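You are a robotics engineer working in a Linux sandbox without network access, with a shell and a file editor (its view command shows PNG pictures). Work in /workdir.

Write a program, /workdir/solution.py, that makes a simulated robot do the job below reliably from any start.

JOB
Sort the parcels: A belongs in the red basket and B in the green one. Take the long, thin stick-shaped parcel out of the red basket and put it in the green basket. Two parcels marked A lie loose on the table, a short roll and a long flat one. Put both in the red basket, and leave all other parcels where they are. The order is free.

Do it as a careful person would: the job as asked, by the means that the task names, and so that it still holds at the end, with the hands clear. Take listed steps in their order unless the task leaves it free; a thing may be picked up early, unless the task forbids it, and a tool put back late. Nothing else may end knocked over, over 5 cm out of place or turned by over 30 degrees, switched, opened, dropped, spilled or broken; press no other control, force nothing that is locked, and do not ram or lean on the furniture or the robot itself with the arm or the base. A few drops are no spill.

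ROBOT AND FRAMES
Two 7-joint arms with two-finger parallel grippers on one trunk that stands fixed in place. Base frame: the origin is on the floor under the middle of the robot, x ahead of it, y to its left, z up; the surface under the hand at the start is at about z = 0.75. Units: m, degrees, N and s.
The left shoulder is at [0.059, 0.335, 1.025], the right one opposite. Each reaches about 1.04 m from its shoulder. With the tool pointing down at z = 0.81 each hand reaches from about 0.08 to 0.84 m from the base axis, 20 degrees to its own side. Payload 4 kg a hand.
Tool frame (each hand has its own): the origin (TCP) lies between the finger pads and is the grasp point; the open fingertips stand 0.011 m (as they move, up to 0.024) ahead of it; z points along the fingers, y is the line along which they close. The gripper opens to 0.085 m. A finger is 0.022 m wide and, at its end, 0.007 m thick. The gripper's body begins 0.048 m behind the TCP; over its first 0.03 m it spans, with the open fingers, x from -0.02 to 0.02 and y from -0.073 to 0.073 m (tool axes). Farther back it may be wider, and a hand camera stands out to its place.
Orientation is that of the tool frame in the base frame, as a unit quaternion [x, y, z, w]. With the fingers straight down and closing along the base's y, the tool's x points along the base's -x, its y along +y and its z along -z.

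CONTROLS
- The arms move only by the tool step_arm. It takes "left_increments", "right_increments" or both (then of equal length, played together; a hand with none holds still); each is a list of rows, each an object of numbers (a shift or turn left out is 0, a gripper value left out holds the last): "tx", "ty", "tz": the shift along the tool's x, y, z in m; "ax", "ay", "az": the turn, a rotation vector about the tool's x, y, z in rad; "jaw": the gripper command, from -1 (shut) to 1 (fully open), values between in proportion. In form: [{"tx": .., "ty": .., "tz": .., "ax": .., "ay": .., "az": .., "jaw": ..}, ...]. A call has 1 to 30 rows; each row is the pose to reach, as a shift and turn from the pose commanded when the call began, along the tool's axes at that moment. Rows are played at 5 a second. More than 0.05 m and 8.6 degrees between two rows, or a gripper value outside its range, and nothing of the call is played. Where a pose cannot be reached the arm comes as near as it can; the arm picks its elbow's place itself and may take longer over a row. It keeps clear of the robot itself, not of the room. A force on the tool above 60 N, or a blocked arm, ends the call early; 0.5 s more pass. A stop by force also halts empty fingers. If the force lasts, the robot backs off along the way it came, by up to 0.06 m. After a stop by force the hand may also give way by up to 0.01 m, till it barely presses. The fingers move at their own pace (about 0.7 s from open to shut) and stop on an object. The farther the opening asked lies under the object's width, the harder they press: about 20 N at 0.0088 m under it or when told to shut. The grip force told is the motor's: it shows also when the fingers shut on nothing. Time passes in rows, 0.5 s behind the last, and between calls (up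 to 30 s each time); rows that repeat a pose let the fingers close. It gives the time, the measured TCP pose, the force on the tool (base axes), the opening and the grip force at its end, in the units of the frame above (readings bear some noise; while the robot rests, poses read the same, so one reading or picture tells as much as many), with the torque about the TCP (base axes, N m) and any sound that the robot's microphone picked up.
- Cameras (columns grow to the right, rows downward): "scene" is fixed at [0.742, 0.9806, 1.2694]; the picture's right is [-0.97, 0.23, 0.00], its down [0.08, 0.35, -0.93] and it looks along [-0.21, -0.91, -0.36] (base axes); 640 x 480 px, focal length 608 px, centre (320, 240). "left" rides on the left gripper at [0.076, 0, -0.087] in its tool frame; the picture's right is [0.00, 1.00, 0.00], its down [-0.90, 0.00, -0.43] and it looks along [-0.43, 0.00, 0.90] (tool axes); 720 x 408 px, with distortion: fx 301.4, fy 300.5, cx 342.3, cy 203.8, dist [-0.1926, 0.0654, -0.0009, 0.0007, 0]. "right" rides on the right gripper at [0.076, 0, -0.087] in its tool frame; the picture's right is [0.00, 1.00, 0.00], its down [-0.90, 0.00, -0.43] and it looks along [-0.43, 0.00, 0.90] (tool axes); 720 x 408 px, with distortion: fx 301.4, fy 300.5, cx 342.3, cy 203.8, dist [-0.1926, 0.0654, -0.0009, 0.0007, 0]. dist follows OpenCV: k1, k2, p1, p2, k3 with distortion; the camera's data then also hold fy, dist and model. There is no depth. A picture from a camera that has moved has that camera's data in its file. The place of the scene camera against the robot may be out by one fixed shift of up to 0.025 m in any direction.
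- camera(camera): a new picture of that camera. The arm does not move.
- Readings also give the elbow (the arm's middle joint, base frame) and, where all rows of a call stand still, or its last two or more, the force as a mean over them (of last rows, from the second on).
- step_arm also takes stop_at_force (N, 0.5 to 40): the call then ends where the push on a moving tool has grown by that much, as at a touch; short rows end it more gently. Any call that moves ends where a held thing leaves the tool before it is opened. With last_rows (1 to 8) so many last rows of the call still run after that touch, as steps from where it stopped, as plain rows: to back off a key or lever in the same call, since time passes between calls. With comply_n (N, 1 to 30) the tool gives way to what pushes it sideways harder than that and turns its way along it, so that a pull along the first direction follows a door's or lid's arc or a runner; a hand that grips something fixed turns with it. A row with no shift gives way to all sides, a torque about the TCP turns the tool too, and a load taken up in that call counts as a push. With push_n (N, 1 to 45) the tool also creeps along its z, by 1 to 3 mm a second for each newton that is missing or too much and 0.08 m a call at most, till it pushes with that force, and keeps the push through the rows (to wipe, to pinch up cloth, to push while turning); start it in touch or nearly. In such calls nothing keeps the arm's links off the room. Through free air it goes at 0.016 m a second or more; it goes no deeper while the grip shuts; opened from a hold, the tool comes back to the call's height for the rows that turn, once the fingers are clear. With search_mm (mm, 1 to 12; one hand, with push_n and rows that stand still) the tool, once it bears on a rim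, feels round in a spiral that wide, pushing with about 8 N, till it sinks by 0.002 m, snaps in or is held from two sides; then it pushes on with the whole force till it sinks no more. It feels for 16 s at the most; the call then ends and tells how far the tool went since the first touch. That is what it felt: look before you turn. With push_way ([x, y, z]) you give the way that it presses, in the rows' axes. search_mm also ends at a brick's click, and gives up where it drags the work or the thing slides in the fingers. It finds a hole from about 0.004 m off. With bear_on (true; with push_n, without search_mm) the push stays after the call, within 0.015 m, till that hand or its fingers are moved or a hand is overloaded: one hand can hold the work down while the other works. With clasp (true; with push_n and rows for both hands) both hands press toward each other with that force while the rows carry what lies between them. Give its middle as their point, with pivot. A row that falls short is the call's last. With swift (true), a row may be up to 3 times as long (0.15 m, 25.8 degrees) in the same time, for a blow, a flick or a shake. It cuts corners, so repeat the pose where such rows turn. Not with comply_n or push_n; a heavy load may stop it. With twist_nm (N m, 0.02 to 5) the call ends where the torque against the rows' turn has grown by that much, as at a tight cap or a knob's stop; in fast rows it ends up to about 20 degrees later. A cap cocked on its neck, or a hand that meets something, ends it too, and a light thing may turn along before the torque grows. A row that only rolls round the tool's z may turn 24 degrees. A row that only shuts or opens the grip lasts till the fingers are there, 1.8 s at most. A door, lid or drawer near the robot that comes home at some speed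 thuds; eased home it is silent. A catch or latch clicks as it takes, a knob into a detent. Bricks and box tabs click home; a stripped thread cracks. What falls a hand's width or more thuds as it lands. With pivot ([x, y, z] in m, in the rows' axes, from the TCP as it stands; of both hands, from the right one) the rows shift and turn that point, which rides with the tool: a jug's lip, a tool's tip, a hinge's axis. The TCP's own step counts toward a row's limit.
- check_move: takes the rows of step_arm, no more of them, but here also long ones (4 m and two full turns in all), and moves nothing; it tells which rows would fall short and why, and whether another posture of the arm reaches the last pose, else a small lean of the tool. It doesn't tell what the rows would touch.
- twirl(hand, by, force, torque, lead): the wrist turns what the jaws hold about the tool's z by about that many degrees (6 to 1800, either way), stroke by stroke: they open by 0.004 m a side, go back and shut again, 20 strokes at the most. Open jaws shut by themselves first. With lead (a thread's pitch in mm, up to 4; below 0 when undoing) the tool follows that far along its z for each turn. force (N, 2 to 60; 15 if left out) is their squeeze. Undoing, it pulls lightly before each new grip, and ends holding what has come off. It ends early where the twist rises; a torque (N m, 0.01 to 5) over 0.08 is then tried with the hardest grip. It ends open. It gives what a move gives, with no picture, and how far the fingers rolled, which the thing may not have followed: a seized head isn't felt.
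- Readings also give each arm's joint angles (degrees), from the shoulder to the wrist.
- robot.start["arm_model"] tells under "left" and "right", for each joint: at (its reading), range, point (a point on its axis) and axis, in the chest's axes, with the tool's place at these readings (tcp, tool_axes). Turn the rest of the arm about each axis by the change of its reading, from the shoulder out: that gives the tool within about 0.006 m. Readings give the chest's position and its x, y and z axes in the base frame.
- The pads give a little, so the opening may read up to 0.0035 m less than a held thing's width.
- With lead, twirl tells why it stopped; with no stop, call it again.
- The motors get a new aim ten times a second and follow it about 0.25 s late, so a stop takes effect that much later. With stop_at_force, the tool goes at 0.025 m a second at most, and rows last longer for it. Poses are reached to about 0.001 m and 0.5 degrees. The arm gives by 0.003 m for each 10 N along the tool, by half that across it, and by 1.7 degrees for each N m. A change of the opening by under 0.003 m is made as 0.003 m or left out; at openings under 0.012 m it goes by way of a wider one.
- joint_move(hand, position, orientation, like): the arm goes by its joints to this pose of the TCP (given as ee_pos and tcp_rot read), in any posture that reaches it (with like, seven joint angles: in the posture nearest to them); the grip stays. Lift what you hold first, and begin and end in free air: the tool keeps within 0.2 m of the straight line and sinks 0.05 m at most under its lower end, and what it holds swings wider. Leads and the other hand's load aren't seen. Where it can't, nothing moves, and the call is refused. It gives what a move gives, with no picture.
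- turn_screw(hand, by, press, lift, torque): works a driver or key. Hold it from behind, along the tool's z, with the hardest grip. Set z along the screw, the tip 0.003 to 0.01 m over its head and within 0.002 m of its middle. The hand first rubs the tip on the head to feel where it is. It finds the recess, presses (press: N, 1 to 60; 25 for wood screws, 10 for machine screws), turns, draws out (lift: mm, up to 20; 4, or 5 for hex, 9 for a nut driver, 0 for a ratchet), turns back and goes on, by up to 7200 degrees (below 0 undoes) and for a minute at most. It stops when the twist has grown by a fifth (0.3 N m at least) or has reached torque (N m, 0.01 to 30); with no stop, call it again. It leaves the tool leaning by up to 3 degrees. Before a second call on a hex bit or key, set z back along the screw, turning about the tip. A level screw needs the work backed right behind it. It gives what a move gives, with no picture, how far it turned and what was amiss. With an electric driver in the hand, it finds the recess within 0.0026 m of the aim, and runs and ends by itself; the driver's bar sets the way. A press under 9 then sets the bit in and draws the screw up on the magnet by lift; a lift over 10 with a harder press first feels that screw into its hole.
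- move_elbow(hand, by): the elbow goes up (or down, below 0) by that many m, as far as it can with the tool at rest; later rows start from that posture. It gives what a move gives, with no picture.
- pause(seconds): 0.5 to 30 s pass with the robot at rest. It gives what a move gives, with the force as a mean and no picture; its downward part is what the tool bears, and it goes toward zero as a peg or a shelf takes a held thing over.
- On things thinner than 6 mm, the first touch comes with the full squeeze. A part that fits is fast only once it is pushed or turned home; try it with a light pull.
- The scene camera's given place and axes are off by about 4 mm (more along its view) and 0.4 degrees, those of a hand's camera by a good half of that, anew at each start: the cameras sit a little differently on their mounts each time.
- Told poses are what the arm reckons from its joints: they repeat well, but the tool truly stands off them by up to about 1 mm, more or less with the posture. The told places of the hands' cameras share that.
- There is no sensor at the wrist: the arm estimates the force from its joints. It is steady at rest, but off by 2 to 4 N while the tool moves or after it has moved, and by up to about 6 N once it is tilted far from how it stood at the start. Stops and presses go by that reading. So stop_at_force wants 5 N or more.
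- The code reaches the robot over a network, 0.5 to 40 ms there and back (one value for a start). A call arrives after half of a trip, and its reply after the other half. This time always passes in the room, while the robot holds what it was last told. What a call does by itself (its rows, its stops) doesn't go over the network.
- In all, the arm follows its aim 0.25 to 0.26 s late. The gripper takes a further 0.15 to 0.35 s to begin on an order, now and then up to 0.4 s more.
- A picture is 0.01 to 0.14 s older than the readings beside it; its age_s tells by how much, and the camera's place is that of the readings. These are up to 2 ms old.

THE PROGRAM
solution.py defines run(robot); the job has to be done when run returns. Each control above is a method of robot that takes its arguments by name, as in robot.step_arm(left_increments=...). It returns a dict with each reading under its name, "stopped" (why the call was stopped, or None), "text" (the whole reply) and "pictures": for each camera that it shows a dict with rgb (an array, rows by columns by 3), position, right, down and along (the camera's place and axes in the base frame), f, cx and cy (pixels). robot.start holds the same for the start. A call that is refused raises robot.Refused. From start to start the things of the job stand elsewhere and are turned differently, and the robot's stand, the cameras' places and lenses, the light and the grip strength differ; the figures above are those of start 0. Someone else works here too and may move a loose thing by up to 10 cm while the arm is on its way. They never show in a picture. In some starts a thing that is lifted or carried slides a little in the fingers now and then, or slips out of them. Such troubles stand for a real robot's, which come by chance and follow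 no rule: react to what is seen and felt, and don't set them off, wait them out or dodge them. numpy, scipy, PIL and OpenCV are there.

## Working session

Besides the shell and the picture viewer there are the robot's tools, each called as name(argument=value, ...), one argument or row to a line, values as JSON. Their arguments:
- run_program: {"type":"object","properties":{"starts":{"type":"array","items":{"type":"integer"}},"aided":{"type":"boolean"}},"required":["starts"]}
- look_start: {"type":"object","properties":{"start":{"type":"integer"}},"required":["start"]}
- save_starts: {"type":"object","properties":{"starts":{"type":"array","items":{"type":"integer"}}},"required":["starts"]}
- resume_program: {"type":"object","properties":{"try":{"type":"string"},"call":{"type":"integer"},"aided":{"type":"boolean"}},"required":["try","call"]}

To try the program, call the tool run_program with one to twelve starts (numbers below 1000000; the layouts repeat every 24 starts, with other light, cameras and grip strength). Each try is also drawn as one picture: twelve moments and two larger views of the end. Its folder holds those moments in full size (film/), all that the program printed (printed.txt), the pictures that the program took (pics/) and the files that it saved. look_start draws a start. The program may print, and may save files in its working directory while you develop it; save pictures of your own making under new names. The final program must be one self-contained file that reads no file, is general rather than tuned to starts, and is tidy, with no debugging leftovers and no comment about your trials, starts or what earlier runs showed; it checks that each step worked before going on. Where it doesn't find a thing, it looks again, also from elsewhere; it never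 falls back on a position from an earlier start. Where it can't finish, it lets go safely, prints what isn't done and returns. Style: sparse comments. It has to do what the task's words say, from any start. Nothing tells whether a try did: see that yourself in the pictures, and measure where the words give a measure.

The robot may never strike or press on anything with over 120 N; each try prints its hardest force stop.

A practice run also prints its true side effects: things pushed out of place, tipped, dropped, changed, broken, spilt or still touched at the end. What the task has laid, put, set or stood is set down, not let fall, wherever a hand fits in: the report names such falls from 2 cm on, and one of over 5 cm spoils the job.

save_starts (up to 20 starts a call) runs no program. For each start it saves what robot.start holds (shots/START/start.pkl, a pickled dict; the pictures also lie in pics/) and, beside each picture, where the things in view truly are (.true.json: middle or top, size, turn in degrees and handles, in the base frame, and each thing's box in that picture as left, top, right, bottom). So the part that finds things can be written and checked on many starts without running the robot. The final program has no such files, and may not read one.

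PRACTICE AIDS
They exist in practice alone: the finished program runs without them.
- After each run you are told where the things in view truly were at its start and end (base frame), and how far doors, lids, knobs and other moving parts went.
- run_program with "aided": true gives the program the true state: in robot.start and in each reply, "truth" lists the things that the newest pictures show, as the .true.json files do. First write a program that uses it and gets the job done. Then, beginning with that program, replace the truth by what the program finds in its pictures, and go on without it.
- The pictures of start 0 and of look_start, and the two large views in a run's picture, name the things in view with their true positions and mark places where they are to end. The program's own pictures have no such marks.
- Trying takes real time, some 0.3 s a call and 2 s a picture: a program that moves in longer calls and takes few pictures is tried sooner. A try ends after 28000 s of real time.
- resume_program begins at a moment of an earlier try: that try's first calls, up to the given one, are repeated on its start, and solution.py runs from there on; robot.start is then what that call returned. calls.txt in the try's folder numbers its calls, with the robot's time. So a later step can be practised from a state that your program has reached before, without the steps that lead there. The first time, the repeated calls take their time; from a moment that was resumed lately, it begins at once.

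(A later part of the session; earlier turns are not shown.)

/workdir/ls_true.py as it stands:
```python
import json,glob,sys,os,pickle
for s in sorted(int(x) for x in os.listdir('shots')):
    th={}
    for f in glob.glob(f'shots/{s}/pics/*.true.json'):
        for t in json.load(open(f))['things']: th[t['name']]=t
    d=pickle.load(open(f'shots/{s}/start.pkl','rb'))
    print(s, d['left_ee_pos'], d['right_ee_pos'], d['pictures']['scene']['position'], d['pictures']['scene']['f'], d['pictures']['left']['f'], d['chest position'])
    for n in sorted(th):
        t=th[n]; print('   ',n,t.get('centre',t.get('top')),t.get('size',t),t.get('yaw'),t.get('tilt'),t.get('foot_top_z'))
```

```bash
cd /workdir; sed -n 830,1240p dev/main.py
```

```text
            shots += [(hand, self.arms.picture(hand), self.arms.tool(hand)) for hand in HANDS]
        for hand in HANDS:
            self.tints[hand] = wood_tint([picture for taker, picture, _ in shots if taker == hand])
        return [View(picture, tool, OPEN, self.tints[hand]) for hand, picture, tool in shots]

    def survey(self, aside):
        """Find the table's top and both baskets, and map what is in them."""
        for hand in HANDS * 2:
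            if self.arms.miss({hand: READY[hand]}) > 0.02:
                self.arms.straighten(hand, READY[hand])
        views = self.overview(aside)
        wood = cv2.blur(np.nan_to_num(field(views, "wood")(GRID)), (7, 7)) > 0.4
        wood = cv2.morphologyEx(wood.astype(np.uint8), cv2.MORPH_OPEN, disc(11))
        count, labels, stats, _ = cv2.connectedComponentsWithStats(wood)
        wood &= stats[labels, cv2.CC_STAT_AREA] * CELL ** 2 > 0.03
        if not wood.any():
            raise Setback("the table is not in view")
        top = cv2.fillConvexPoly(np.zeros_like(wood), cv2.convexHull(cv2.findNonZero(wood)), 1) > 0
        self.inset, self.near_table = distance_to(~top), distance_to(top) < 0.07
        self.bare = np.minimum(self.inset - 0.02, distance_to(cv2.morphologyEx(wood, cv2.MORPH_CLOSE, disc(13)) == 0) + 0.02)
        for colour in ("green", "red"):
            self.place_basket(views, colour)
            self.scan(colour)
        for name in ("flat", "roll"):
            self.spot(views, name)

    def place_basket(self, views, colour):
        middle = rough_basket(views, colour)
        if middle is None:
            raise Setback(f"the {colour} basket is not in view")
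        self.baskets[colour] = pose(middle)

    def scan(self, colour):
        """Measure a basket's pose and the heights of what lies in it."""
        self.mapped.discard(colour)
        for _ in range(3):
            expected = self.baskets[colour][:3, 3]
            views = self.look(expected, 0.37, SCAN_STEPS)
            basket = find_basket(views, colour, expected)
            if basket is None:
                self.place_basket(self.overview(0.0), colour)
                continue
            self.baskets[colour] = basket
            if span(basket[:3, 3] - expected) < 0.04:
                heights = parcel_heights(views, basket[:3, 3], self.baskets)
                self.contents[colour] = (views, heights * (beyond_floor(basket, GRID) < WALL_FLARE))
                self.mapped.add(colour)
                return
        raise Setback(f"the {colour} basket cannot be made out")

    def basket_at(self, point, margin=WALL_FLARE):
        return next((colour for colour, basket in self.baskets.items() if beyond_floor(basket, point) < margin), None)

    def free_of_others(self, name):
        free = np.ones(CELLS, bool)
        for other, frame in self.parcels.items():
            if other != name and other not in self.astray and name != "flat":
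                free &= ~covers(frame, other, GRID, 0.003)
        return free

    def find_on_table(self, view, name, near, radius):
        allowed = self.near_table & self.free_of_others(name)
        for basket in self.baskets.values():
            allowed &= beyond_floor(basket, GRID) > 0
        score, frame = find_lying([view], name, np.array([*near[:2], TABLE + SIZE[name][2] / 2]), radius, allowed)
        return score + 0.17 * (name != "stick" and has_label(view, name, frame)), frame

    def spot(self, views, name):
        score, frame = max((self.find_on_table(view, name, view.picture["position"] + 0.04 * X, 0.48) for view in views),
                           key=lambda found: found[0])
        if score > 0.5:
            self.parcels[name] = frame
        return score > 0.5

    def seek_on_table(self, name):
        near = self.parcels[name][:3, 3]
        # Looking from the side away from a basket shows what its rim overhangs.
        basket = min(self.baskets.values(), key=lambda basket: beyond_floor(basket, near))
        away = (near - basket[:3, 3]) / span(near - basket[:3, 3]) * 0.05 * (beyond_floor(basket, near) < 0.12)
        score, frame = self.find_on_table(self.look(near + away, 0.31)[0], name, near, 0.16)
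        return frame if score > 0.5 else None

    def seek_by_height(self, name, views, heights, near, ground):
        score, frame = find_ridge(views, heights * self.free_of_others(name), name, near, 0.18)
        resting = ground + SIZE[name][2] / 2
        if frame[2, 3] < resting + 0.008 and abs(frame[2, 0]) * SIZE[name][0] < 0.015:
            frame = pose([*frame[:2, 3], resting], spin(bearing(frame[:3, 0]) * Z))
        return frame if score > 0.5 else None

    def seek_in_basket(self, name, colour):
        if colour not in self.mapped:
            self.scan(colour)
        (views, heights), middle = self.contents[colour], self.baskets[colour][:3, 3]
        if name != "flat":
            return self.seek_by_height(name, views, heights, middle, FLOOR)
        inside = beyond_floor(self.baskets[colour], GRID) < WALL_FLARE
        score, frame = max((find_lying(views, name, np.array([*middle[:2], z]), 0.12, inside)
                            for z in np.arange(FLOOR + 0.015, RIM - 0.02, 0.018)), key=lambda found: found[0])
        return frame if score > 0.4 and has_label(views[0], name, frame) else None

    def sightings(self, name):
        """Look where a parcel was last, then farther and farther afield."""
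        near = self.parcels[name][:3, 3] if name in self.parcels else None
        colour = "red" if near is None and name == "stick" else None if near is None else self.basket_at(near)
        if colour:
            yield self.seek_in_basket(name, colour)
        if near is not None and name in self.astray and name != "flat":
            views = self.look(near, 0.35, SCAN_STEPS)
            yield self.seek_by_height(name, views, parcel_heights(views, near, self.baskets) * (self.inset > 0), near, TABLE)
        if near is not None and not colour:
            yield self.seek_on_table(name)
        for aside in (0.0, 0.1, -0.1):
            if self.spot(self.overview(aside), name):
                yield self.seek_on_table(name)
            self.mapped.clear()
            for colour in ("red", "green"):
                yield self.seek_in_basket(name, colour)

    def locate(self, name):
        frame = next((frame for frame in self.sightings(name) if frame is not None), None)
        if frame is None:
            self.parcels.pop(name, None)
        else:
            self.parcels[name] = frame
            self.astray.discard(name)
        return frame

    def confirm(self, name, hands):
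        """A last look before touching a parcel; gives its corrected pose."""
        expected, views = self.parcels[name], [self.view(hand) for hand in hands]
        score, frame = find_lying(views, name, expected[:3, 3], 0.012, np.ones(CELLS, bool))
        if abs(expected[2, 0]) > 0.1:
            return expected
        if score < 0.3 or mismatch(expected, frame, SIZE[name][0]) > 0.012:
            raise Setback("it has moved")
        self.parcels[name] = aligned(frame, expected)
        return self.parcels[name]

    def confirm_basket(self, colour, hand, name, parcel):
        """Check from above, past the load, that a basket and its parcels are still where they were mapped."""
        corners = np.array(list(itertools.product((-1, 1), repeat=3))) * (SIZE[name] / 2 + (0.015, 0.003, 0.006))
        view, basket = self.view(hand, local(self.arms.tool(hand), apply(parcel, corners))), self.baskets[colour]
        over = (np.abs(local(basket, GRID)[..., :2]) - np.array(OUTLINE["basket"]) / 2)
        rim = view.sample(colour, GRID + (RIM - 0.004 - TABLE) * Z)[(np.abs(over.max(-1) + 0.009) < 0.002) & (over.min(-1) < -0.04)]
        heights = cv2.erode(self.contents[colour][1], disc(9))
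        tops = view.sample(colour, GRID + heights[..., None] * Z)[(heights > 0) & ~covers(self.parcels[name], name, GRID, 0.01)]
        if np.sum(rim < 0.5) > 0.2 * np.isfinite(rim).sum() or np.sum(tops > 0.5) * CELL ** 2 > 0.0015:
            raise Setback(f"the {colour} basket or something in it has moved")

    def obstacles(self, without):
        heights = np.max([heights for _, heights in self.contents.values()], 0)
        frame = self.parcels[without]
        if self.basket_at(frame[:3, 3]):
            heights[covers(frame, without, GRID, 0.005)] = 0
            heights = cv2.morphologyEx(heights, cv2.MORPH_OPEN, disc(5))
        for name, frame in self.parcels.items():
            if name != without and not self.basket_at(frame[:3, 3]):
                heights[covers(frame, name, GRID, 0.002)] = frame[2, 3] + SIZE[name][2] / 2 - TABLE + 0.003
        return Obstacles(self.baskets.values(), heights)

    # Handling

    def holding(self, hand):
        return 0.012 < self.arms.opening(hand) < 0.039

    def pick(self, name, grip):
        arms, hand = self.arms, grip.hand
        arms.travel({hand: shifted(self.parcels[name] @ grip.frame, 0.09 * grip.way)}, {hand: grip.opening})
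        goal = self.confirm(name, [hand]) @ grip.frame
        arms.feel({hand: shifted(goal, 0.035 * grip.way)})
        arms.feel({hand: goal})
        if arms.miss({hand: goal}) < 0.007:
            arms.set_jaws({hand: 0.0})
            if self.holding(hand):
                return
            arms.set_jaws({hand: grip.opening})
        arms.rise([hand], grip.way, step=0.02)
        raise Setback("the fingers did not get hold of it")

    def set_down(self, hand, goal, way=Z, tolerance=np.inf):
        """Lower the load until it rests and let go, unless it is held up farther off than `tolerance`."""
        arms = self.arms
        arms.feel({hand: shifted(goal, -0.002 * way)}, force=6)
        if not self.holding(hand):
            raise Setback("it slipped from the fingers")
        if arms.miss({hand: goal}) > tolerance:
            raise Setback("something is in the way below it")
        arms.set_jaws({hand: arms.opening(hand) + 0.016})
        arms.rise([hand], way, step=0.02)

    def carry(self, name, grip, spot):
        arms, hand = self.arms, grip.hand
        self.failures[grip.kind] += 1
        self.pick(name, grip)
        origin, goal = arms.tool(hand), spot @ grip.frame
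        colour = self.basket_at(spot[:3, 3])
        self.mapped -= {self.basket_at(origin[:3, 3])}
        try:
            arms.rise([hand], grip.way, step=0.015)
            arms.go({hand: at_height(goal, TRAVEL)}, step=0.025, turn=6, hold=2)
            if not self.holding(hand):
                raise Setback("it slipped from the fingers")
            if colour:
                self.confirm_basket(colour, hand, name, arms.tool(hand) @ np.linalg.inv(grip.frame))
            self.set_down(hand, goal, tolerance=0.025)
        except self.setbacks:
            if self.holding(hand):
                self.take_back(hand, origin, grip.way)
            self.parcels[name] = arms.tool(hand) @ np.linalg.inv(grip.frame)
            self.astray.add(name)
            raise
        self.failures[grip.kind] -= 1
        self.parcels[name] = spot
        self.mapped -= {colour}

    def take_back(self, hand, origin, way):
        try:
            self.arms.rise([hand], step=0.015)
            self.arms.go({hand: at_height(shifted(origin, 0.1 * way), TRAVEL)}, step=0.025, turn=6)
            self.arms.feel({hand: shifted(origin, 0.1 * way)})
            self.set_down(hand, origin, way)
        except self.setbacks:
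            if self.holding(hand):
                self.set_down(hand, at_height(self.arms.tool(hand), origin[2, 3]))

    def slide(self, name, grip, stations):
        """Slide a parcel through the stations with the fingertips on it or behind it."""
        arms, hand = self.arms, grip.hand
        arms.travel({hand: shifted(self.parcels[name] @ grip.frame, 0.09 * grip.way)}, {hand: grip.opening})
        goal = self.confirm(name, [hand]) @ grip.frame
        arms.feel({hand: shifted(goal, -0.005 * grip.way * (grip.kind == "on top"))}, force=6)
        if arms.miss({hand: goal}) > 0.0045:
            arms.rise([hand], grip.way, step=0.02)
            raise Setback("the fingertips did not meet it as expected")
        self.mapped -= {self.basket_at(goal[:3, 3])}
        for station in stations:
            tool = arms.tool(hand)
            goal = {hand: at_height(station @ grip.frame, tool[2, 3])}
            if arms.miss(goal) > 0.004:
                press = {"push_n": 8, "push_way": (-tool[2, :3]).tolist()} if grip.kind == "on top" else {}
                arms.go(goal, step=0.015, turn=4.5, **press)
            self.parcels[name] = station
        arms.rise([hand], step=0.025)

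    def free_up(self, name, obstacles):
        """Slide the stick or the roll out from where the fingers cannot get round it."""
        parcel, (_, width, height), bound, best = self.parcels[name], SIZE[name], np.inf, None
        for side in (1, -1):
            courses = [np.linspace(0, 1, 6)[:, None] * (along, side * across, 0)
                       for across in (0.09, 0.06, 0.04) for along in (0, -0.03, 0.03)]
            routes = [(10 * (0.09 - abs(course[-1, 1]) + abs(course[-1, 0])), parcel @ pose(course), parcel @ pose(course[-1:]))
                      for course in courses]
            grips = [*sliding_grips(name, [-side * (width / 2 + 0.016)], 0.004 - height / 2, "behind"),
                     *sliding_grips(name, [-side * 0.004], height / 2, "on top", 5.0)]
            bound, plan = plan_slide(name, routes, grips, obstacles, self.inset, bound)
            best = plan or best
        if best is None:
            raise Setback("no hand can get at it")
        self.slide(name, *best)

    def advance_bar(self, name):
        """Take the stick or the roll to its basket, or else to where the nearer hand can take it on."""
        parcel, basket, obstacles = self.parcels[name], self.baskets[HOME[name]], self.obstacles(name)
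        grips = [grip._replace(cost=grip.cost + 0.4 * self.failures[grip.kind])
                 for grip in grasp_options(name, parcel, obstacles, self.basket_at(parcel[:3, 3]))]
        taker = min(HANDS, key=lambda hand: span(basket[:3, 3] - SHOULDER[hand]))
        cost, direct = plan_carry(name, parcel, grips, *basket_spots(name, basket, obstacles), obstacles)
        bound = cost - 2.5 - 2 * self.failures[name, "relay"]
        _, relay = plan_carry(name, parcel, grips, *relay_spots(name, taker, self.bare, obstacles), obstacles, bound)
        if relay or direct:
            self.carry(name, *(relay or direct))
            self.failures[name, "relay"] += relay is not None
        else:
            self.free_up(name, obstacles)

    def squeeze(self):
        """The weaker of the two hands' pushes on what is between them, and their distance."""
        line = self.arms.tool("left")[:3, 3] - self.arms.tool("right")[:3, 3]
        distance = np.linalg.norm(line)
        return min(SIDE[hand] * self.arms.force(hand) @ line / distance for hand in HANDS), distance

    def shift_clasped(self, goal, distance, step):
        """Carry the clasped parcel to a pose and check that it is still between the hands."""
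        arms, change = self.arms, goal @ np.linalg.inv(self.parcels["flat"])
        before = np.mean([arms.tool(hand)[:3, 3] for hand in HANDS], 0)
        stopped = arms.move({hand: change @ arms.tool(hand) for hand in HANDS}, step=step, hold=3, clasp=True, push_n=CLASP_FORCE)
        after = np.mean([arms.tool(hand)[:3, 3] for hand in HANDS], 0)
        self.parcels["flat"] = shifted(goal, after - apply(change, before[None])[0])
        push, apart = self.squeeze()
        if stopped or push < 4 or abs(apart - distance) > 0.01:
            raise Setback(stopped or "it is not between the hands")

    def unclasp(self, lowest):
        """Lower the clasped parcel until it rests; the stop itself eases the squeeze."""
        arms, parcel = self.arms, self.parcels["flat"]
        if self.squeeze()[0] > 4:
            drop = (lowest + SIZE["flat"][2] / 2 - parcel[2, 3]) * Z
            arms.move({hand: shifted(arms.tool(hand), drop) for hand in HANDS}, step=0.003, stop_at_force=7)
        arms.move({hand: shifted(arms.tool(hand), 0.006 * SIDE[hand] * parcel[:3, 0]) for hand in HANDS}, step=0.001)
        arms.rise(HANDS, step=0.015)

    def carry_flat(self, grips, berth):
        arms = self.arms
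        arms.travel(clasp_tools(self.parcels["flat"], grips, 0.012, 0.11), {hand: grips[hand].opening for hand in HANDS})
        origin = self.confirm("flat", HANDS)
        arms.feel(clasp_tools(origin, grips, 0.012, 0.035))
        arms.feel(clasp_tools(origin, grips, 0.012))
        if arms.miss(clasp_tools(origin, grips, 0.012)) > 0.005:
            raise Setback("the fingers did not get down beside it")
        arms.go(clasp_tools(origin, grips, 0.002), step=0.002)
        distance = np.linalg.norm(grips["left"].frame[:3, 3] - grips["right"].frame[:3, 3])
        try:
            arms.move({hand: arms.tool(hand) for hand in HANDS}, hold=6, clasp=True, push_n=CLASP_FORCE)
            self.parcels["flat"] = shifted(origin, np.mean(
                [arms.tool(hand)[:3, 3] - tool[:3, 3] for hand, tool in clasp_tools(origin, grips).items()], 0))
            self.shift_clasped(shifted(origin, 0.012 * Z), distance, 0.004)
            self.shift_clasped(at_height(origin, FLAT_TRAVEL), distance, 0.012)
            self.shift_clasped(at_height(berth, FLAT_TRAVEL), distance, 0.014)
            self.confirm_basket("red", "right", "flat", self.parcels["flat"])
            self.shift_clasped(shifted(berth, 0.006 * Z), distance, 0.008)
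        except self.setbacks:
            self.astray.add("flat")
            try:
                push, apart = self.squeeze()
                if push > 4 and abs(apart - distance) < 0.01:
                    for station in (at_height(self.parcels["flat"], FLAT_TRAVEL), at_height(origin, FLAT_TRAVEL),
                                    shifted(origin, 0.008 * Z)):
                        self.shift_clasped(station, distance, 0.012)
            finally:
                self.unclasp(TABLE)
            raise
        self.unclasp(FLOOR)
        self.mapped.discard("red")

    def advance_flat(self):
        """Clasp the flat parcel and lay it in the basket, or first slide it to where that can be done."""
        obstacles = self.obstacles("flat")
        grips, berth = plan_clasp(self.baskets["red"], obstacles)
        parcel = self.parcels["flat"] = aligned(self.parcels["flat"], berth)
        points = lattice(spread(0.34, 0.62, 0.015), spread(-0.08, 0.34, 0.03), parcel[2, 3])
        spots = np.concatenate([[parcel], poses_at(points, [bearing(berth[:3, 0])])])
        costs = staging_costs(spots, grips, obstacles, self.inset) + 2 * span(spots[:, :3, 3] - berth[:3, 3])
        if parcel[:3, 0] @ berth[:3, 0] > np.cos(6 * DEG) and costs[0] < costs.min() + 0.8:
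            self.carry_flat(grips, berth)
            return
        costs = (costs + span(spots[:, :3, 3] - parcel[:3, 3]))[1:]
        pressing = list(sliding_grips("flat", (0, -0.018, 0.018), SIZE["flat"][2] / 2, "on top"))
        for k in np.argsort(costs)[:40:8]:
            if np.isfinite(costs[k]):
                _, plan = plan_slide("flat", slide_routes(parcel, spots[k + 1]), pressing, obstacles, self.inset)
                if plan:
                    self.slide("flat", *plan)
                    return
        raise Setback("it cannot be slid to where both hands reach it")

    def deliver(self, name):
        """Look and act in turn until the parcel is seen in its basket. Gives what went wrong, or None."""
        trouble = "it did not stay in the basket"
        for attempts_left in range(ATTEMPTS, -1, -1):
            try:
                if HOME[name] not in self.mapped:
                    self.scan(HOME[name])
                parcel = self.locate(name)
                if parcel is None:
                    return "it was not found"
                if self.basket_at(parcel[:3, 3], 0) == HOME[name] and parcel[2, 3] < RIM - 0.02:
                    return None
                if attempts_left and name == "flat":
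                    self.advance_flat()
                elif attempts_left:
                    self.advance_bar(name)
            except self.setbacks as setback:
                trouble = str(setback)
                self.mapped.clear()
                self.withdraw()
        return trouble

    def withdraw(self):
        for hand in sorted(HANDS, key=lambda hand: -self.arms.tool(hand)[2, 3]):
            try:
                self.arms.park(hand)
            except self.setbacks:
                if self.arms.tool(hand)[2, 3] > RIM:
                    self.arms.straighten(hand, READY[hand])


def run(robot):
    sorter = Sorter(robot)
    for aside in (0.0, 0.1, -0.1):
        try:
            sorter.survey(aside)
            break
        except sorter.setbacks as setback:
            trouble = setback
            sorter.withdraw()
    else:
        print(f"Not done: no parcel was sorted, because {trouble}.")
        return
    troubles = {name: sorter.deliver(name) for name in ("stick", "roll", "flat")}
    sorter.withdraw()
    for name, trouble in troubles.items():
        if trouble:
            print(f"Not done: the {name} parcel is not in the {HOME[name]} basket ({trouble}).")
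    if not any(troubles.values()):
        print("All three parcels are in their baskets.")
```

```bash
cd /workdir; sed -n 180,226p runs/007_start0/log.txt | cut -c1-260; cat dev/instr.py; cat dev/mk.sh; cat runs/007_start0/printed.txt
```

```text
   mv 122 239.8 {right:T(0.514,0.171,0.935 y-4 l15)} None {} -> T(0.514,0.171,0.935 y-4 l15) F[-0.3, 0.0, -0.6] w0.0851 g0.1 j[49, 50, -10, 51, 22, 72, -65] 
   mv 123 243.9 {right:T(0.440,-0.470,1.100 y0 l0)} {right:0.085} {} -> T(0.442,-0.470,1.101 y0 l0) F[-0.2, 0.3, 0.6] w0.0851 g0.0 j[-22, 13, -2, 81, 0, 86, 20] 
   mv 124 246.6 {left:T(0.474,0.187,0.954 y-19 l18)} {left:0.085} {hold:2} -> T(0.473,0.187,0.954 y-19 l18) F[-0.8, -0.4, 1.5] w0.0851 g0.0 j[16, 12, -3, 114, 1, 36, 0] 
   cam 125 left [0.5156, 0.1711, 1.0608]
 = find_lying  -> [0.981,P(0.511,0.174,0.760 y94 s0.00)] 0.1s
 = locate flat -> P(0.511,0.174,0.760 y94 s0.00) 0.3s
 = plan_clasp  -> [{left:Grip(0.00 left T(0.124,0.000,0.014 y180 l0) w0.044 clasp),right:Grip(0.00 right T(-0.126,0.008,0.019 y-90 l24) w0.000 clasp)},P(0.699,0.212,0.795 y86 s0.00)] 3.9s
 = plan_slide  -> [0.555,[Grip(0.36 right T(-0.000,0.004,0.023 y-90 l15) w0.085 on top),.]] 0.2s
## slide flat Grip(0.36 right T(-0.000,0.004,0.023 y-90 l15) w0.085 on top) call 125
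   mv 126 254.0 {left:T(0.440,0.470,1.100 y0 l0)} {left:0.085} {} -> T(0.441,0.471,1.100 y-0 l0) F[-0.4, -0.2, 0.1] w0.0851 g0.2 j[-11, 13, 12, 82, -3, 86, 23] 
   mv 127 258.3 {right:T(0.507,0.173,0.935 y4 l15)} {right:0.085} {hold:2} -> T(0.508,0.173,0.934 y4 l15) F[0.6, -1.9, 0.8] w0.0851 g0.0 j[48, 49, -12, 54, 22, 69, -59] 
   mv 128 260.0 {right:T(0.507,0.173,0.873 y4 l15)} None {step:0.020,hold:2} -> T(0.508,0.172,0.873 y3 l15) F[0.5, -0.6, -0.6] w0.0851 g0.1 j[48, 52, -13, 60, 25, 61, -63] 
   cam 129 right [0.5575, 0.1749, 0.976]
 = find_lying  -> [0.834,P(0.512,0.171,0.760 y93 s0.00)] 0.1s
 = confirm flat [right] -> P(0.512,0.171,0.760 y93 s0.00) 0.1s
   mv 130 264.7 {right:T(0.508,0.171,0.778 y3 l15)} {step:0.005,stop_at_force:6} -> T(0.507,0.173,0.783 y4 l15) F[1.5, -0.3, 0.9] w0.0851 g0.0 j[49, 58, -10, 65, 27, 50, -66] stopped in row 20 (right hand): the force on the tool changed by as much as was asked
   mv 131 265.9 {right:T(0.508,0.171,0.778 y3 l15)} {step:0.005,stop_at_force:6} -> T(0.507,0.172,0.783 y4 l15) F[1.0, -1.7, 1.6] w0.0851 g0.0 j[49, 58, -10, 65, 26, 50, -66] stopped in row 3 (right hand): the force on the tool changed by as much as was asked;
   mv 132 266.9 {right:T(0.513,0.172,0.783 y4 l15)} None {step:0.015,turn:4.500,push_n:8,push_way:[-0.258,0.002,0.966]} -> T(0.513,0.173,0.783 y3 l15) F[-2.6, 0.0, 5.3] w0.0855 g0.1 j[48, 58, -10, 64, 26, 51, -65] 
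   mv 133 268.2 {right:T(0.513,0.172,0.783 y-4 l15)} None {step:0.015,turn:4.500,push_n:8,push_way:[-0.260,0.002,0.966]} -> T(0.516,0.172,0.783 y-4 l15) F[0.2, -1.3, 7.9] w0.0855 g0.0 j[50, 59, -8, 61, 25, 54, -71] 
   mv 134 270.3 {right:T(0.516,0.172,0.935 y-4 l15)} None {step:0.025} -> T(0.513,0.172,0.929 y-4 l15) F[-0.2, -1.3, -0.1] w0.0851 g0.2 j[50, 51, -9, 52, 21, 71, -65] 
   mv 135 271.2 {right:T(0.513,0.172,0.935 y-4 l15)} None {} -> T(0.514,0.173,0.935 y-4 l15) F[1.0, -0.5, -0.8] w0.0851 g0.1 j[50, 51, -9, 51, 21, 72, -65] 
   mv 136 275.5 {right:T(0.440,-0.470,1.100 y0 l0)} {right:0.085} {} -> T(0.438,-0.470,1.101 y-0 l0) F[0.2, -1.6, -2.4] w0.0851 g0.2 j[-21, 12, 0, 82, 0, 85, 20] 
   mv 137 278.3 {left:T(0.474,0.187,0.954 y-19 l18)} {left:0.085} {hold:2} -> T(0.473,0.187,0.954 y-19 l18) F[-0.8, 0.5, 1.4] w0.0851 g0.1 j[15, 12, -4, 114, 1, 35, -1] 
   cam 138 left [0.5157, 0.1714, 1.0605]
 = find_lying  -> [0.980,P(0.514,0.174,0.760 y95 s0.00)] 0.2s
 = locate flat -> P(0.514,0.174,0.760 y95 s0.00) 0.4s
 = plan_clasp  -> [{left:Grip(0.00 left T(0.124,0.000,0.014 y180 l0) w0.044 clasp),right:Grip(0.00 right T(-0.126,0.008,0.019 y-90 l24) w0.000 clasp)},P(0.699,0.212,0.795 y86 s0.00)] 4.0s
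 = plan_slide  -> [0.552,[Grip(0.36 right T(-0.000,0.004,0.023 y-90 l15) w0.085 on top),.]] 0.2s
## slide flat Grip(0.36 right T(-0.000,0.004,0.023 y-90 l15) w0.085 on top) call 138
   mv 139 285.9 {left:T(0.440,0.470,1.100 y0 l0)} {left:0.085} {} -> T(0.440,0.470,1.101 y-0 l0) F[0.2, -1.3, 0.5] w0.0851 g0.1 j[-12, 12, 11, 82, -2, 85, 23] 
   mv 140 290.2 {right:T(0.511,0.174,0.935 y5 l15)} {right:0.085} {hold:2} -> T(0.509,0.174,0.936 y5 l15) F[-1.1, -1.3, 0.3] w0.0851 g0.1 j[49, 49, -11, 55, 22, 69, -57] 
   mv 141 291.9 {right:T(0.511,0.174,0.873 y5 l15)} None {step:0.020,hold:2} -> T(0.511,0.174,0.873 y5 l15) F[0.7, -0.3, 0.4] w0.0851 g0.2 j[49, 52, -10, 60, 22, 60, -59] 
   cam 142 right [0.5609, 0.1771, 0.9757]
 = find_lying  -> [0.834,P(0.515,0.171,0.760 y94 s0.00)] 0.1s
 = confirm flat [right] -> P(0.515,0.171,0.760 y94 s0.00) 0.1s
   mv 143 296.7 {right:T(0.511,0.171,0.778 y4 l15)} {step:0.005,stop_at_force:6} -> T(0.512,0.172,0.783 y5 l15) F[0.8, -0.3, 2.8] w0.0851 g0.0 j[49, 58, -9, 65, 25, 50, -63] stopped in row 20 (right hand): the force on the tool changed by as much as was asked;
   mv 144 297.8 {right:T(0.511,0.171,0.778 y4 l15)} {step:0.005,stop_at_force:6} -> T(0.513,0.172,0.783 y4 l15) F[0.8, -1.7, 7.5] w0.0855 g0.2 j[49, 58, -9, 65, 25, 50, -64] 
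   mv 145 299.1 {right:T(0.513,0.172,0.783 y-4 l15)} None {step:0.015,turn:4.500,push_n:8,push_way:[-0.264,0.002,0.965]} -> T(0.514,0.172,0.783 y-4 l15) F[0.6, -2.0, 7.6] w0.0855 g0.4 j[50, 59, -7, 62, 23, 53, -70] 
   mv 146 301.2 {right:T(0.514,0.172,0.935 y-4 l15)} None {step:0.025} -> T(0.512,0.172,0.929 y-4 l15) F[1.4, 0.3, 0.2] w0.0851 g0.0 j[50, 50, -8, 52, 20, 71, -64] 
   mv 147 302.2 {right:T(0.512,0.172,0.935 y-4 l15)} None {} -> T(0.512,0.172,0.936 y-4 l15) F[-0.1, -1.0, -1.0] w0.0851 g0.1 j[50, 50, -8, 51, 20, 72, -64] 
   mv 148 306.3 {right:T(0.440,-0.470,1.100 y0 l0)} {right:0.085} {} -> T(0.438,-0.470,1.102 y-0 l0) F[0.6, -0.9, -1.5] w0.0851 g0.0 j[-19, 12, 2, 82, 0, 85, 21] 
   mv 149 309.0 {left:T(0.474,0.187,0.954 y-19 l18)} {left:0.085} {hold:2} -> T(0.474,0.187,0.954 y-20 l18) F[-0.4, -0.2, 0.2] w0.0851 g0.1 j[14, 13, -5, 114, 1, 36, -1] 
   cam 150 left [0.5164, 0.1713, 1.0608]
 = find_lying  -> [0.979,P(0.512,0.175,0.760 y93 s0.00)] 0.2s
 = locate flat -> P(0.512,0.175,0.760 y93 s0.00) 0.4s
 = plan_clasp  -> [{left:Grip(0.00 left T(0.124,0.000,0.014 y180 l0) w0.044 clasp),right:Grip(0.00 right T(-0.126,0.008,0.019 y-90 l24) w0.000 clasp)},P(0.699,0.212,0.795 y86 s0.00)] 3.9s
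 = plan_slide  -> [0.570,[Grip(0.36 right T(-0.000,0.004,0.023 y-90 l15) w0.085 on top),.]] 0.2s


import time as _time
_log=open('log.txt','w'); _S={}
def _f(x):
    if isinstance(x,np.ndarray):
        if x.shape==(4,4):
            if x[2,2]<0: l,y=lean_and_yaw(x[:3,:3]); return f'T({x[0,3]:.3f},{x[1,3]:.3f},{x[2,3]:.3f} y{y/DEG:.0f} l{np.linalg.norm(l)/DEG:.0f})'
            return f'P({x[0,3]:.3f},{x[1,3]:.3f},{x[2,3]:.3f} y{bearing(x[:3,0])/DEG:.0f} s{x[2,0]:.2f})'
        return str(np.round(x,3).tolist()) if x.size<5 else '.'
    if isinstance(x,Grip): return f'Grip({x.cost:.2f} {x.hand} {_f(x.frame)} w{x.opening:.3f} {x.kind})'
    if isinstance(x,(float,np.floating)): return f'{x:.3f}'
    if isinstance(x,(list,tuple)): return '['+','.join(map(_f,x))+']' if len(x)<5 else f'<{len(x)}>'
    if isinstance(x,dict): return '{'+','.join(f'{k}:{_f(v)}' for k,v in x.items())+'}'
    if x is None or isinstance(x,(str,int,bool,np.bool_)): return str(x)
    return '.'
def _w(*a): print(*a,file=_log,flush=True)
def _wrap(owner,n,pre=False,args=True):
    f=owner[n] if isinstance(owner,dict) else getattr(owner,n)
    def g(*a,**k):
        t=_time.process_time(); s=' '.join(x for x in map(_f,a) if x!='.') if args else ''
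        if pre: _w('##',n,s,'call',_S.get('n'))
        try: r=f(*a,**k)
        except Exception as e:
            if not getattr(e,'told',0): e.told=1; _w('!!',n,s,repr(e)[:200],'call',_S.get('n'))
            raise
        if n=='move':
            st=a[0].state; _w('   mv',_S['n'],st['t'],s,_f(k),'->',' '.join(f"{_f(a[0].tool(h))} F{st[h+'_force']} w{st[h+'_width']} g{st[h+'_finger_force']} j{[round(j) for j in st[h+'_joint angles']]}" for h in a[1]),r and r[:90] or '')
        elif not pre: _w(' =',n,s,'->',_f(r),f'{_time.process_time()-t:.1f}s')
        return r
    owner.__setitem__(n,g) if isinstance(owner,dict) else setattr(owner,n,g)
for _n in 'deliver carry slide carry_flat scan free_up take_back withdraw overview unclasp set_down'.split(): _wrap(Sorter,_n,True)
for _n in 'locate confirm confirm_basket'.split(): _wrap(Sorter,_n)
for _n in 'move straighten'.split(): _wrap(Arms,_n)
for _n in 'find_basket find_lying find_ridge plan_carry plan_clasp plan_slide grasp_options'.split(): _wrap(globals(),_n,args=False)
class _R:
    def __init__(s,r): s.r=r; s.start=r.start; s.Refused=r.Refused; _S['n']=0; _S['ey']=0
    def __getattr__(s,n):
        def g(**k):
            _S['n']+=1
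            try: o=getattr(s.r,n)(**k)
            except s.Refused as e: _w('!! refused',n,str(e)[:300]); raise
            if n=='camera': _w('   cam',_S['n'],k['camera'],np.round(o['pictures'][k['camera']]['position'],4).tolist())
            else:
                _S['ey']=min(_S['ey'],o['right_elbow'][1])
                x=[l for l in o['text'].split('\n') if not l.startswith(('t:','left_','right_','chest','left joints','right joints')) and 'changed by as much' not in l]
                if x: _w('  ?? call',_S['n'],' | '.join(x)[:400])
            return o
        return g
_run=run
def run(robot):
    _run(_R(robot)); _w('END elbow',_S['ey'],'cpu',_time.process_time())
cd /workdir/dev; cat main.py instr.py > ../solution.py; python3 -c "import main"
All three parcels are in their baskets.
```

```bash
cd /workdir; grep -n "deliver flat" -A26 runs/007_start0/log.txt | cut -c1-240; ls runs/003_start0 runs/004_start0; cat runs/004_start0/printed.txt | cut -c1-250 | head -60; python3 ls_true.py | head -60
```

```text
161:## deliver flat call 110
162-   mv 111 212.5 {left:T(0.369,0.115,0.954 y-35 l18)} {left:0.085} {hold:2} -> T(0.369,0.116,0.955 y-35 l18) F[-0.4, 0.5, 1.5] w0.0851 g0.0 j[22, 5, -14, 123, 2, 34, -2] 
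163-   cam 112 left [0.4058, 0.0885, 1.0616]
164- = find_lying  -> [0.991,P(0.402,0.091,0.760 y98 s0.00)] 0.2s
165- = locate flat -> P(0.402,0.091,0.760 y98 s0.00) 0.4s
166- = plan_clasp  -> [{left:Grip(0.00 left T(0.124,0.000,0.014 y180 l0) w0.044 clasp),right:Grip(0.00 right T(-0.126,0.008,0.019 y-90 l24) w0.000 clasp)},P(0.699,0.212,0.795 y86 s0.00)] 4.5s
167- = plan_slide  -> [1.215,[Grip(0.36 right T(-0.000,0.004,0.023 y-90 l15) w0.085 on top),.]] 0.3s
168-## slide flat Grip(0.36 right T(-0.000,0.004,0.023 y-90 l15) w0.085 on top) call 112
169-   mv 113 220.9 {left:T(0.440,0.470,1.100 y0 l0)} {left:0.085} {} -> T(0.439,0.471,1.098 y0 l0) F[0.4, -1.0, 1.6] w0.0851 g0.0 j[-11, 12, 13, 83, -3, 85, 24] 
170-   mv 114 224.8 {right:T(0.399,0.091,0.935 y8 l15)} {right:0.085} {hold:2} -> T(0.401,0.092,0.934 y7 l15) F[1.3, -1.0, -0.5] w0.0851 g0.1 j[48, 32, -15, 88, 24, 54, -66] 
171-   mv 115 226.6 {right:T(0.399,0.091,0.873 y8 l15)} None {step:0.020,hold:2} -> T(0.399,0.090,0.873 y7 l15) F[-0.6, -1.5, 0.1] w0.0851 g0.0 j[49, 36, -12, 94, 27, 45, -70] 
172-   cam 116 right [0.4487, 0.0953, 0.9757]
173- = find_lying  -> [0.833,P(0.403,0.089,0.760 y97 s0.00)] 0.1s
174- = confirm flat [right] -> P(0.403,0.089,0.760 y97 s0.00) 0.1s
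175-   mv 117 231.3 {right:T(0.400,0.089,0.778 y7 l15)} {step:0.005,stop_at_force:6} -> T(0.401,0.089,0.783 y7 l15) F[-0.8, -1.7, 1.4] w0.0851 g0.0 j[52, 44, -8, 98, 33, 33, -78] stopped in row 20 (right hand): the force on the tool changed
176-   mv 118 232.4 {right:T(0.400,0.089,0.778 y7 l15)} {step:0.005,stop_at_force:6} -> T(0.401,0.089,0.783 y7 l15) F[-0.3, -0.1, 0.6] w0.0851 g0.0 j[52, 44, -8, 98, 33, 32, -78] stopped in row 3 (right hand): the force on the tool changed 
177-   mv 119 235.2 {right:T(0.513,0.172,0.783 y8 l15)} None {step:0.015,turn:4.500,push_n:8,push_way:[-0.264,-0.001,0.964]} -> T(0.513,0.172,0.783 y7 l15) F[-3.6, -3.6, 8.5] w0.0855 g0.4 j[47, 58, -12, 66, 28, 49, -63] 
178-   mv 120 236.7 {right:T(0.513,0.172,0.783 y-4 l15)} None {step:0.015,turn:4.500,push_n:8,push_way:[-0.264,-0.001,0.964]} -> T(0.516,0.172,0.783 y-4 l15) F[-0.6, -2.5, 8.8] w0.0855 g0.4 j[49, 59, -9, 62, 26, 54, -72] 
179-   mv 121 238.8 {right:T(0.516,0.172,0.935 y-4 l15)} None {step:0.025} -> T(0.514,0.171,0.929 y-4 l15) F[0.2, -0.2, 0.5] w0.0851 g0.0 j[49, 51, -10, 52, 22, 71, -66] 
180-   mv 122 239.8 {right:T(0.514,0.171,0.935 y-4 l15)} None {} -> T(0.514,0.171,0.935 y-4 l15) F[-0.3, 0.0, -0.6] w0.0851 g0.1 j[49, 50, -10, 51, 22, 72, -65] 
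181-   mv 123 243.9 {right:T(0.440,-0.470,1.100 y0 l0)} {right:0.085} {} -> T(0.442,-0.470,1.101 y0 l0) F[-0.2, 0.3, 0.6] w0.0851 g0.0 j[-22, 13, -2, 81, 0, 86, 20] 
182-   mv 124 246.6 {left:T(0.474,0.187,0.954 y-19 l18)} {left:0.085} {hold:2} -> T(0.473,0.187,0.954 y-19 l18) F[-0.8, -0.4, 1.5] w0.0851 g0.0 j[16, 12, -3, 114, 1, 36, 0] 
183-   cam 125 left [0.5156, 0.1711, 1.0608]
184- = find_lying  -> [0.981,P(0.511,0.174,0.760 y94 s0.00)] 0.1s
185- = locate flat -> P(0.511,0.174,0.760 y94 s0.00) 0.3s
186- = plan_clasp  -> [{left:Grip(0.00 left T(0.124,0.000,0.014 y180 l0) w0.044 clasp),right:Grip(0.00 right T(-0.126,0.008,0.019 y-90 l24) w0.000 clasp)},P(0.699,0.212,0.795 y86 s0.00)] 3.9s
187- = plan_slide  -> [0.555,[Grip(0.36 right T(-0.000,0.004,0.023 y-90 l15) w0.085 on top),.]] 0.2s
runs/003_start0:
calls.txt
film
film.png
pics
printed.txt
solution.py

runs/004_start0:
calls.txt
film
film.png
pics
printed.txt
solution.py
0.085 0.0851 0.010800000000000032
0.07 0.0703 0.016199999999999992
0.055 0.0551 0.020100000000000007
0.04 0.0403 0.022499999999999964
0.025 0.0251 0.023900000000000032
0 0.0 0.02400000000000002
above t 69.8 stop None []
     left [0.4883, 0.3291, 0.8552] F [0.3, -0.1, 0.3] w 0.0452 0.0 [-33.9, 41.7, -53.2, 104.7, 40.7, 54.8, 54.9]
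     right [0.4817, 0.0645, 0.8564] F [1.3, -1.0, -0.1] w 0.0 16.2 [58.1, 39.1, 6.5, 94.0, 29.0, 36.3, -77.6]
down t 71.5 stop None []
     left [0.489, 0.3293, 0.7753] F [-1.0, -0.8, -0.1] w 0.0452 0.0 [-29.0, 48.9, -45.2, 108.2, 49.4, 44.8, 47.9]
     right [0.4787, 0.0651, 0.7793] F [0.9, -0.9, 1.8] w 0.0 16.3 [59.8, 46.7, 9.4, 97.2, 32.3, 25.7, -84.3]
in t 73.1 stop None []
     left [0.4885, 0.3222, 0.7759] F [0.0, 2.8, -0.1] w 0.0452 0.6 [-27.8, 48.7, -44.9, 108.4, 49.3, 44.7, 46.6]
     right [0.4802, 0.0714, 0.7789] F [1.2, -5.5, 2.4] w 0.0 15.9 [60.6, 47.4, 9.7, 95.9, 32.2, 26.5, -84.7]
clasp t 75.5 stop None []
     left [0.4885, 0.3214, 0.776] F [0.5, 9.8, 0.2] w 0.0456 0.4 [-27.2, 48.5, -44.6, 108.3, 49.4, 44.8, 45.9]
     right [0.4815, 0.0709, 0.7789] F [-0.5, -12.0, 3.9] w 0.0 16.3 [60.5, 47.7, 9.5, 95.0, 32.0, 27.9, -84.2]
e: [0.03, 0.03, -0.04]
right_width: 0.0
right_finger_force: 16.3
right_joint angles: [60.5, 47.7, 9.5, 95.0, 32.0, 27.9, -84.2]
right_elbow: [0.2181, -0.0609, 1.307]
left joints allow a turn about the tool's z of: [150.0, -320.0]
right joints allow a turn about the tool's z of: [170.0, -290.0]
chest position: [0.0001, -0.0001, 1.0249]
chest axes: [[1.0, 0.0, 0.0], [0.0, 1.0, 0.0], [0.0, 0.0, 1.0]]
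{'name': 'long flat parcel', 'centre': [0.485, 0.197, 0.76], 'size': [0.227, 0.091, 0.02], 'yaw': -91.0, 'tilt': 0, 'foot_top_z': [0.75, 0.77]}
shift t 77.4 stop None []
     left [0.4884, 0.3211, 0.8058] F [-0.4, 9.8, -0.7] w 0.0456 0.6 [-28.9, 45.7, -47.5, 107.2, 45.8, 48.6, 48.7]
     right [0.4814, 0.0711, 0.806] F [-0.3, -9.9, -1.3] w 0.0 15.8 [59.8, 44.9, 8.2, 94.3, 31.0, 31.5, -82.0]
[0.03, -0.16, 0.46] [-0.35, -0.08, -0.37]
{'name': 'long flat parcel', 'centre': [0.484, 0.197, 0.788], 'size': [0.227, 0.091, 0.02], 'yaw': -91.0, 'tilt': 1, 'foot_top_z': [0.777, 0.8]}
shift t 79.6 stop None []
     left [0.4883, 0.3214, 0.9156] F [1.1, 7.7, 0.1] w 0.0456 0.6 [-35.1, 36.7, -57.4, 100.0, 35.0, 63.1, 57.5]
     right [0.4811, 0.0708, 0.917] F [0.5, -8.4, -1.4] w 0.0 16.3 [57.1, 34.6, 4.0, 88.9, 26.7, 45.8, -73.1]
[0.14, 0.03, 0.41] [-0.19, 0.12, -0.38]
{'name': 'long flat parcel', 'centre': [0.484, 0.196, 0.899], 'size': [0.227, 0.091, 0.02], 'yaw': -91.0, 'tilt': 0, 'foot_top_z': [0.888, 0.91]}
shift t 83.2 stop None []
     left [0.707, 0.3268, 0.9155] F [1.3, 7.3, -0.2] w 0.0456 0.2 [-14.0, 60.1, -48.1, 44.9, 40.7, 87.0, 73.5]
     right [0.7015, 0.0761, 0.9179] F [-0.7, -9.3, -0.7] w 0.0 15.8 [38.8, 56.1, -0.4, 45.2, 19.6, 61.2, -48.0]
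[0.11, 0.13, 0.46] [-0.14, -0.13, 0.07]
{'name': 'long flat parcel', 'centre': [0.704, 0.202, 0.899], 'size': [0.227, 0.091, 0.02], 'yaw': -91.0, 'tilt': 0, 'foot_top_z': [0.889, 0.909]}
shift t 88.4 stop stopped in row 23 (right hand): the force on the tool changed by as much as was asked; the commanded pose now lies on the row's line, as far along as the tool got []
     left [0.7079, 0.327, 0.8096] F [-0.1, -0.3, 0.2] w 0.0452 0.0 [-15.5, 66.1, -46.1, 53.5, 43.9, 74.7, 69.5]
     right [0.702, 0.0767, 0.8143] F [0.6, 0.0, 1.7] w 0.0 16.3 [39.7, 61.9, 1.8, 52.3, 20.6, 48.7, -52.6]
[0.15, -0.04, -0.01] [-0.25, 0.29, -0.06]
{'name': 'long flat parcel', 'centre': [0.705, 0.202, 0.79], 'size': [0.227, 0.091, 0.02], 'yaw': -91.0, 'tilt': 3, 'foot_top_z': [0.774, 0.806]}
rel t 91.0 stop None []
     left [0.7084, 0.3356, 0.8097] F [0.2, -0.4, 0.4] w 0.0452 0.1 [-16.2, 66.1, -46.1, 53.4, 43.8, 74.6, 70.4]
     right [0.7022, 0.0687, 0.8145] F [1.0, 1.0, 1.0] w 0.0 16.0 [39.2, 61.1, 1.8, 54.0, 20.7, 47.7, -52.5]
shift t 93.5 stop None []
     left [0.7082, 0.3352, 0.991] F [0.6, 0.0, -0.3] w 0.0452 0.1 [-10.8, 57.6, -46.1, 32.7, 38.5, 97.8, 79.1]
     right [0.7015, 0.0683, 0.9935] F [0.7, -1.0, -0.1] w 0.0 16.2 [38.5, 53.4, 0.0, 37.0, 17.6, 71.2, -43.6]
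[0.01, 0.06, 0.14] [0.1, 0.16, -0.05]
{'name': 'long flat parcel', 'centre': [0.705, 0.203, 0.786], 'size': [0.227, 0.091, 0.02], 'yaw': -91.0, 'tilt': 5, 'foot_top_z': [0.766, 0.806]}
{'thin stick parcel': {'name': 'thin stick parcel', 'centre': [0.744, 0.134, 0.766], 'size': [0.183, 0.029, 0.024], 'yaw': -20.0, 'tilt': 180, 'foot_top_z': [0.754, 0.778]}, 'green basket': {'name': 'green basket', 'centre': [0.876, -0.257, 0.81], 's
0 [0.42, 0.1869, 1.1278] [0.4318, -0.1579, 1.1084] [0.742  0.9806 1.2694] 608.5 301.4 [0.0001, -0.0001, 1.0249]
    green basket [0.876, -0.257, 0.754] [0.32, 0.244] -131.0 None None
    long flat parcel [0.402, 0.092, 0.76] [0.227, 0.091, 0.02] -83.0 0 [0.75, 0.77]
    red basket [0.763, 0.195, 0.754] [0.32, 0.244] -91.0 None None
    short roll parcel [0.537, -0.15, 0.761] [0.107, 0.029, 0.022] -106.0 0 [0.75, 0.772]
    thin stick parcel [0.744, 0.134, 0.766] [0.183, 0.029, 0.024] -20.0 180 [0.754, 0.778]
1 [0.3967, 0.2323, 1.1808] [0.4443, -0.1187, 1.1261] [0.1159 0.8253 1.1662] 655.0 301.4 [0.0, -0.0001, 1.0249]
    green basket [0.802, -0.244, 0.754] [0.32, 0.244] -72.0 None None
    long flat parcel [0.484, 0.158, 0.76] [0.227, 0.091, 0.02] -169.0 0 [0.75, 0.77]
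    red basket [0.813, 0.195, 0.754] [0.32, 0.244] -91.0 None None
    short roll parcel [0.487, -0.098, 0.761] [0.107, 0.029, 0.022] -47.0 0 [0.75, 0.772]
    thin stick parcel [0.794, 0.134, 0.766] [0.183, 0.029, 0.024] -20.0 180 [0.754, 0.778]
2 [0.5024, 0.3755, 1.1015] [0.3696, -0.0696, 1.1636] [0.3746 1.0822 1.1344] 564.9 301.4 [0.0001, -0.0, 1.0248]
    big parcel [0.774, 0.297, 0.786] [0.19, 0.126, 0.064] -92.0 180 [0.754, 0.818]
    green basket [0.622, -0.364, 0.754] [0.32, 0.244] -20.0 None None
    long flat parcel [0.389, 0.433, 0.76] [0.227, 0.091, 0.02] 88.0 0 [0.75, 0.77]
    red basket [0.713, 0.245, 0.81] [0.394, 0.314, 0.12] -91.0 0 [0.75, 0.87]
    short roll parcel [0.479, -0.006, 0.761] [0.107, 0.029, 0.022] -108.0 0 [0.75, 0.772]
    small flat parcel [0.63, 0.313, 0.761] [0.105, 0.055, 0.015] -109.0 180 [0.754, 0.769]
    square parcel [0.648, 0.126, 0.77] [0.077, 0.073, 0.032] -96.0 180 [0.754, 0.786]
    thin stick parcel [0.694, 0.184, 0.766] [0.183, 0.029, 0.024] -20.0 180 [0.754, 0.778]
3 [0.4312, 0.3321, 1.1242] [0.4452, -0.1145, 1.1281] [0.6309 1.0685 1.4219] 567.1 301.4 [0.0001, 0.0, 1.0248]
    green basket [0.808, -0.243, 0.754] [0.32, 0.244] -39.0 None None
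    long flat parcel [0.425, 0.421, 0.76] [0.227, 0.091, 0.02] 45.0 0 [0.75, 0.77]
    red basket [0.763, 0.245, 0.754] [0.32, 0.244] -91.0 None None
    short roll parcel [0.38, -0.057, 0.761] [0.107, 0.029, 0.022] 128.0 0 [0.75, 0.772]
    small flat parcel [0.68, 0.313, 0.761] [0.105, 0.055, 0.015] -109.0 180 [0.754, 0.769]
    thin stick parcel [0.744, 0.184, 0.766] [0.183, 0.029, 0.024] -20.0 180 [0.754, 0.778]
4 [0.3588, 0.1122, 1.1749] [0.4227, -0.1806, 1.1392] [0.75   0.833  1.2522] 536.2 301.4 [-0.0002, 0.0, 1.0248]
    green basket [0.689, -0.413, 0.754] [0.32, 0.244] 161.0 None None
    long flat parcel [0.488, 0.068, 0.76] [0.227, 0.091, 0.02] -80.0 0 [0.75, 0.77]
    red basket [0.763, 0.145, 0.754] [0.32, 0.244] -91.0 None None
    short roll parcel [0.427, -0.142, 0.761] [0.107, 0.029, 0.022] -143.0 0 [0.75, 0.772]
    thin stick parcel [0.744, 0.084, 0.766] [0.183, 0.029, 0.024] -20.0 180 [0.754, 0.778]
5 [0.4493, 0.3059, 1.0826] [0.3543, -0.127, 1.1554] [0.1581 1.076  1.2414] 527.6 301.4 [0.0001, 0.0, 1.0249]
    green basket [0.751, -0.323, 0.754] [0.32, 0.244] -161.0 None None
    left drawer of the table [0.548, 0.31, 0.655] {'name': 'left drawer of the table', 'centre': [0.548, 0.31, 0.655], 'handles': [[0.357, 0.31, 0.665]], 'moves': 'slides', 'axis': [-1.0, 0.0, 0.0], 'now': 0.0, 'shut_open': [0.0, 0.31]} None None None
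    long flat parcel [0.473, 0.507, 0.76] [0.227, 0.091, 0.02] 60.0 0 [0.75, 0.77]
    red basket [0.763, 0.195, 0.81] [0.394, 0.314, 0.12] -91.0 0 [0.75, 0.87]
    short roll parcel [0.678, -0.059, 0.761] [0.107, 0.029, 0.022] 52.0 0 [0.75, 0.772]
    small flat parcel [0.68, 0.263, 0.761] [0.105, 0.055, 0.015] -109.0 180 [0.754, 0.769]
    thin stick parcel [0.744, 0.134, 0.766] [0.183, 0.029, 0.024] -20.0 180 [0.754, 0.778]
6 [0.4696, 0.4158, 1.0896] [0.4543, -0.0723, 1.0864] [0.4243 1.4947 1.294 ] 659.4 301.4 [-0.0001, -0.0, 1.025]
    green basket [0.902, -0.195, 0.754] [0.32, 0.244] -59.0 None None
    long flat parcel [0.473, 0.454, 0.76] [0.227, 0.091, 0.02] -77.0 0 [0.75, 0.77]
    red basket [0.813, 0.245, 0.754] [0.32, 0.244] -91.0 None None
    short roll parcel [0.58, 0.149, 0.761] [0.107, 0.029, 0.022] 75.0 0 [0.75, 0.772]
    small flat parcel [0.73, 0.313, 0.761] [0.105, 0.055, 0.015] -109.0 180 [0.754, 0.769]
    thin stick parcel [0.794, 0.184, 0.766] [0.183, 0.029, 0.024] -20.0 180 [0.754, 0.778]
7 [0.4043, 0.2183, 1.1642] [0.44, -0.1336, 1.1336] [0.148  0.8277 1.1229] 507.0 301.4 [-0.0, 0.0001, 1.0247]
    green basket [0.549, -0.285, 0.81] [0.394, 0.314, 0.12] 5.0 0 [0.75, 0.87]
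    long flat parcel [0.463, 0.312, 0.76] [0.227, 0.091, 0.02] -36.0 0 [0.75, 0.77]
    parcel 2041 4531 [0.449, -0.235, 0.775] [0.102, 0.073, 0.042] 9.0 0 [0.754, 0.796]
    parcel 4253 8915 [0.459, -0.35, 0.771] [0.109, 0.06, 0.034] 2.0 0 [0.754, 0.788]
    red basket [0.763, 0.195, 0.754] [0.32, 0.244] -91.0 None None
    short roll parcel [0.45, -0.012, 0.761] [0.107, 0.029, 0.022] -126.0 0 [0.75, 0.772]
    thin stick parcel [0.744, 0.134, 0.766] [0.183, 0.029, 0.024] -20.0 180 [0.754, 0.778]
8 [0.4132, 0.2024, 1.161] [0.4236, -0.1784, 1.1016] [0.2039 0.8515 1.2915] 507.1 301.4 [0.0002, -0.0002, 1.0249]
    long flat parcel [0.55, 0.315, 0.76] [0.227, 0.091, 0.02] -87.0 0 [0.75, 0.77]
    red basket [0.763, 0.146, 0.754] [0.32, 0.244] -91.0 None None
```

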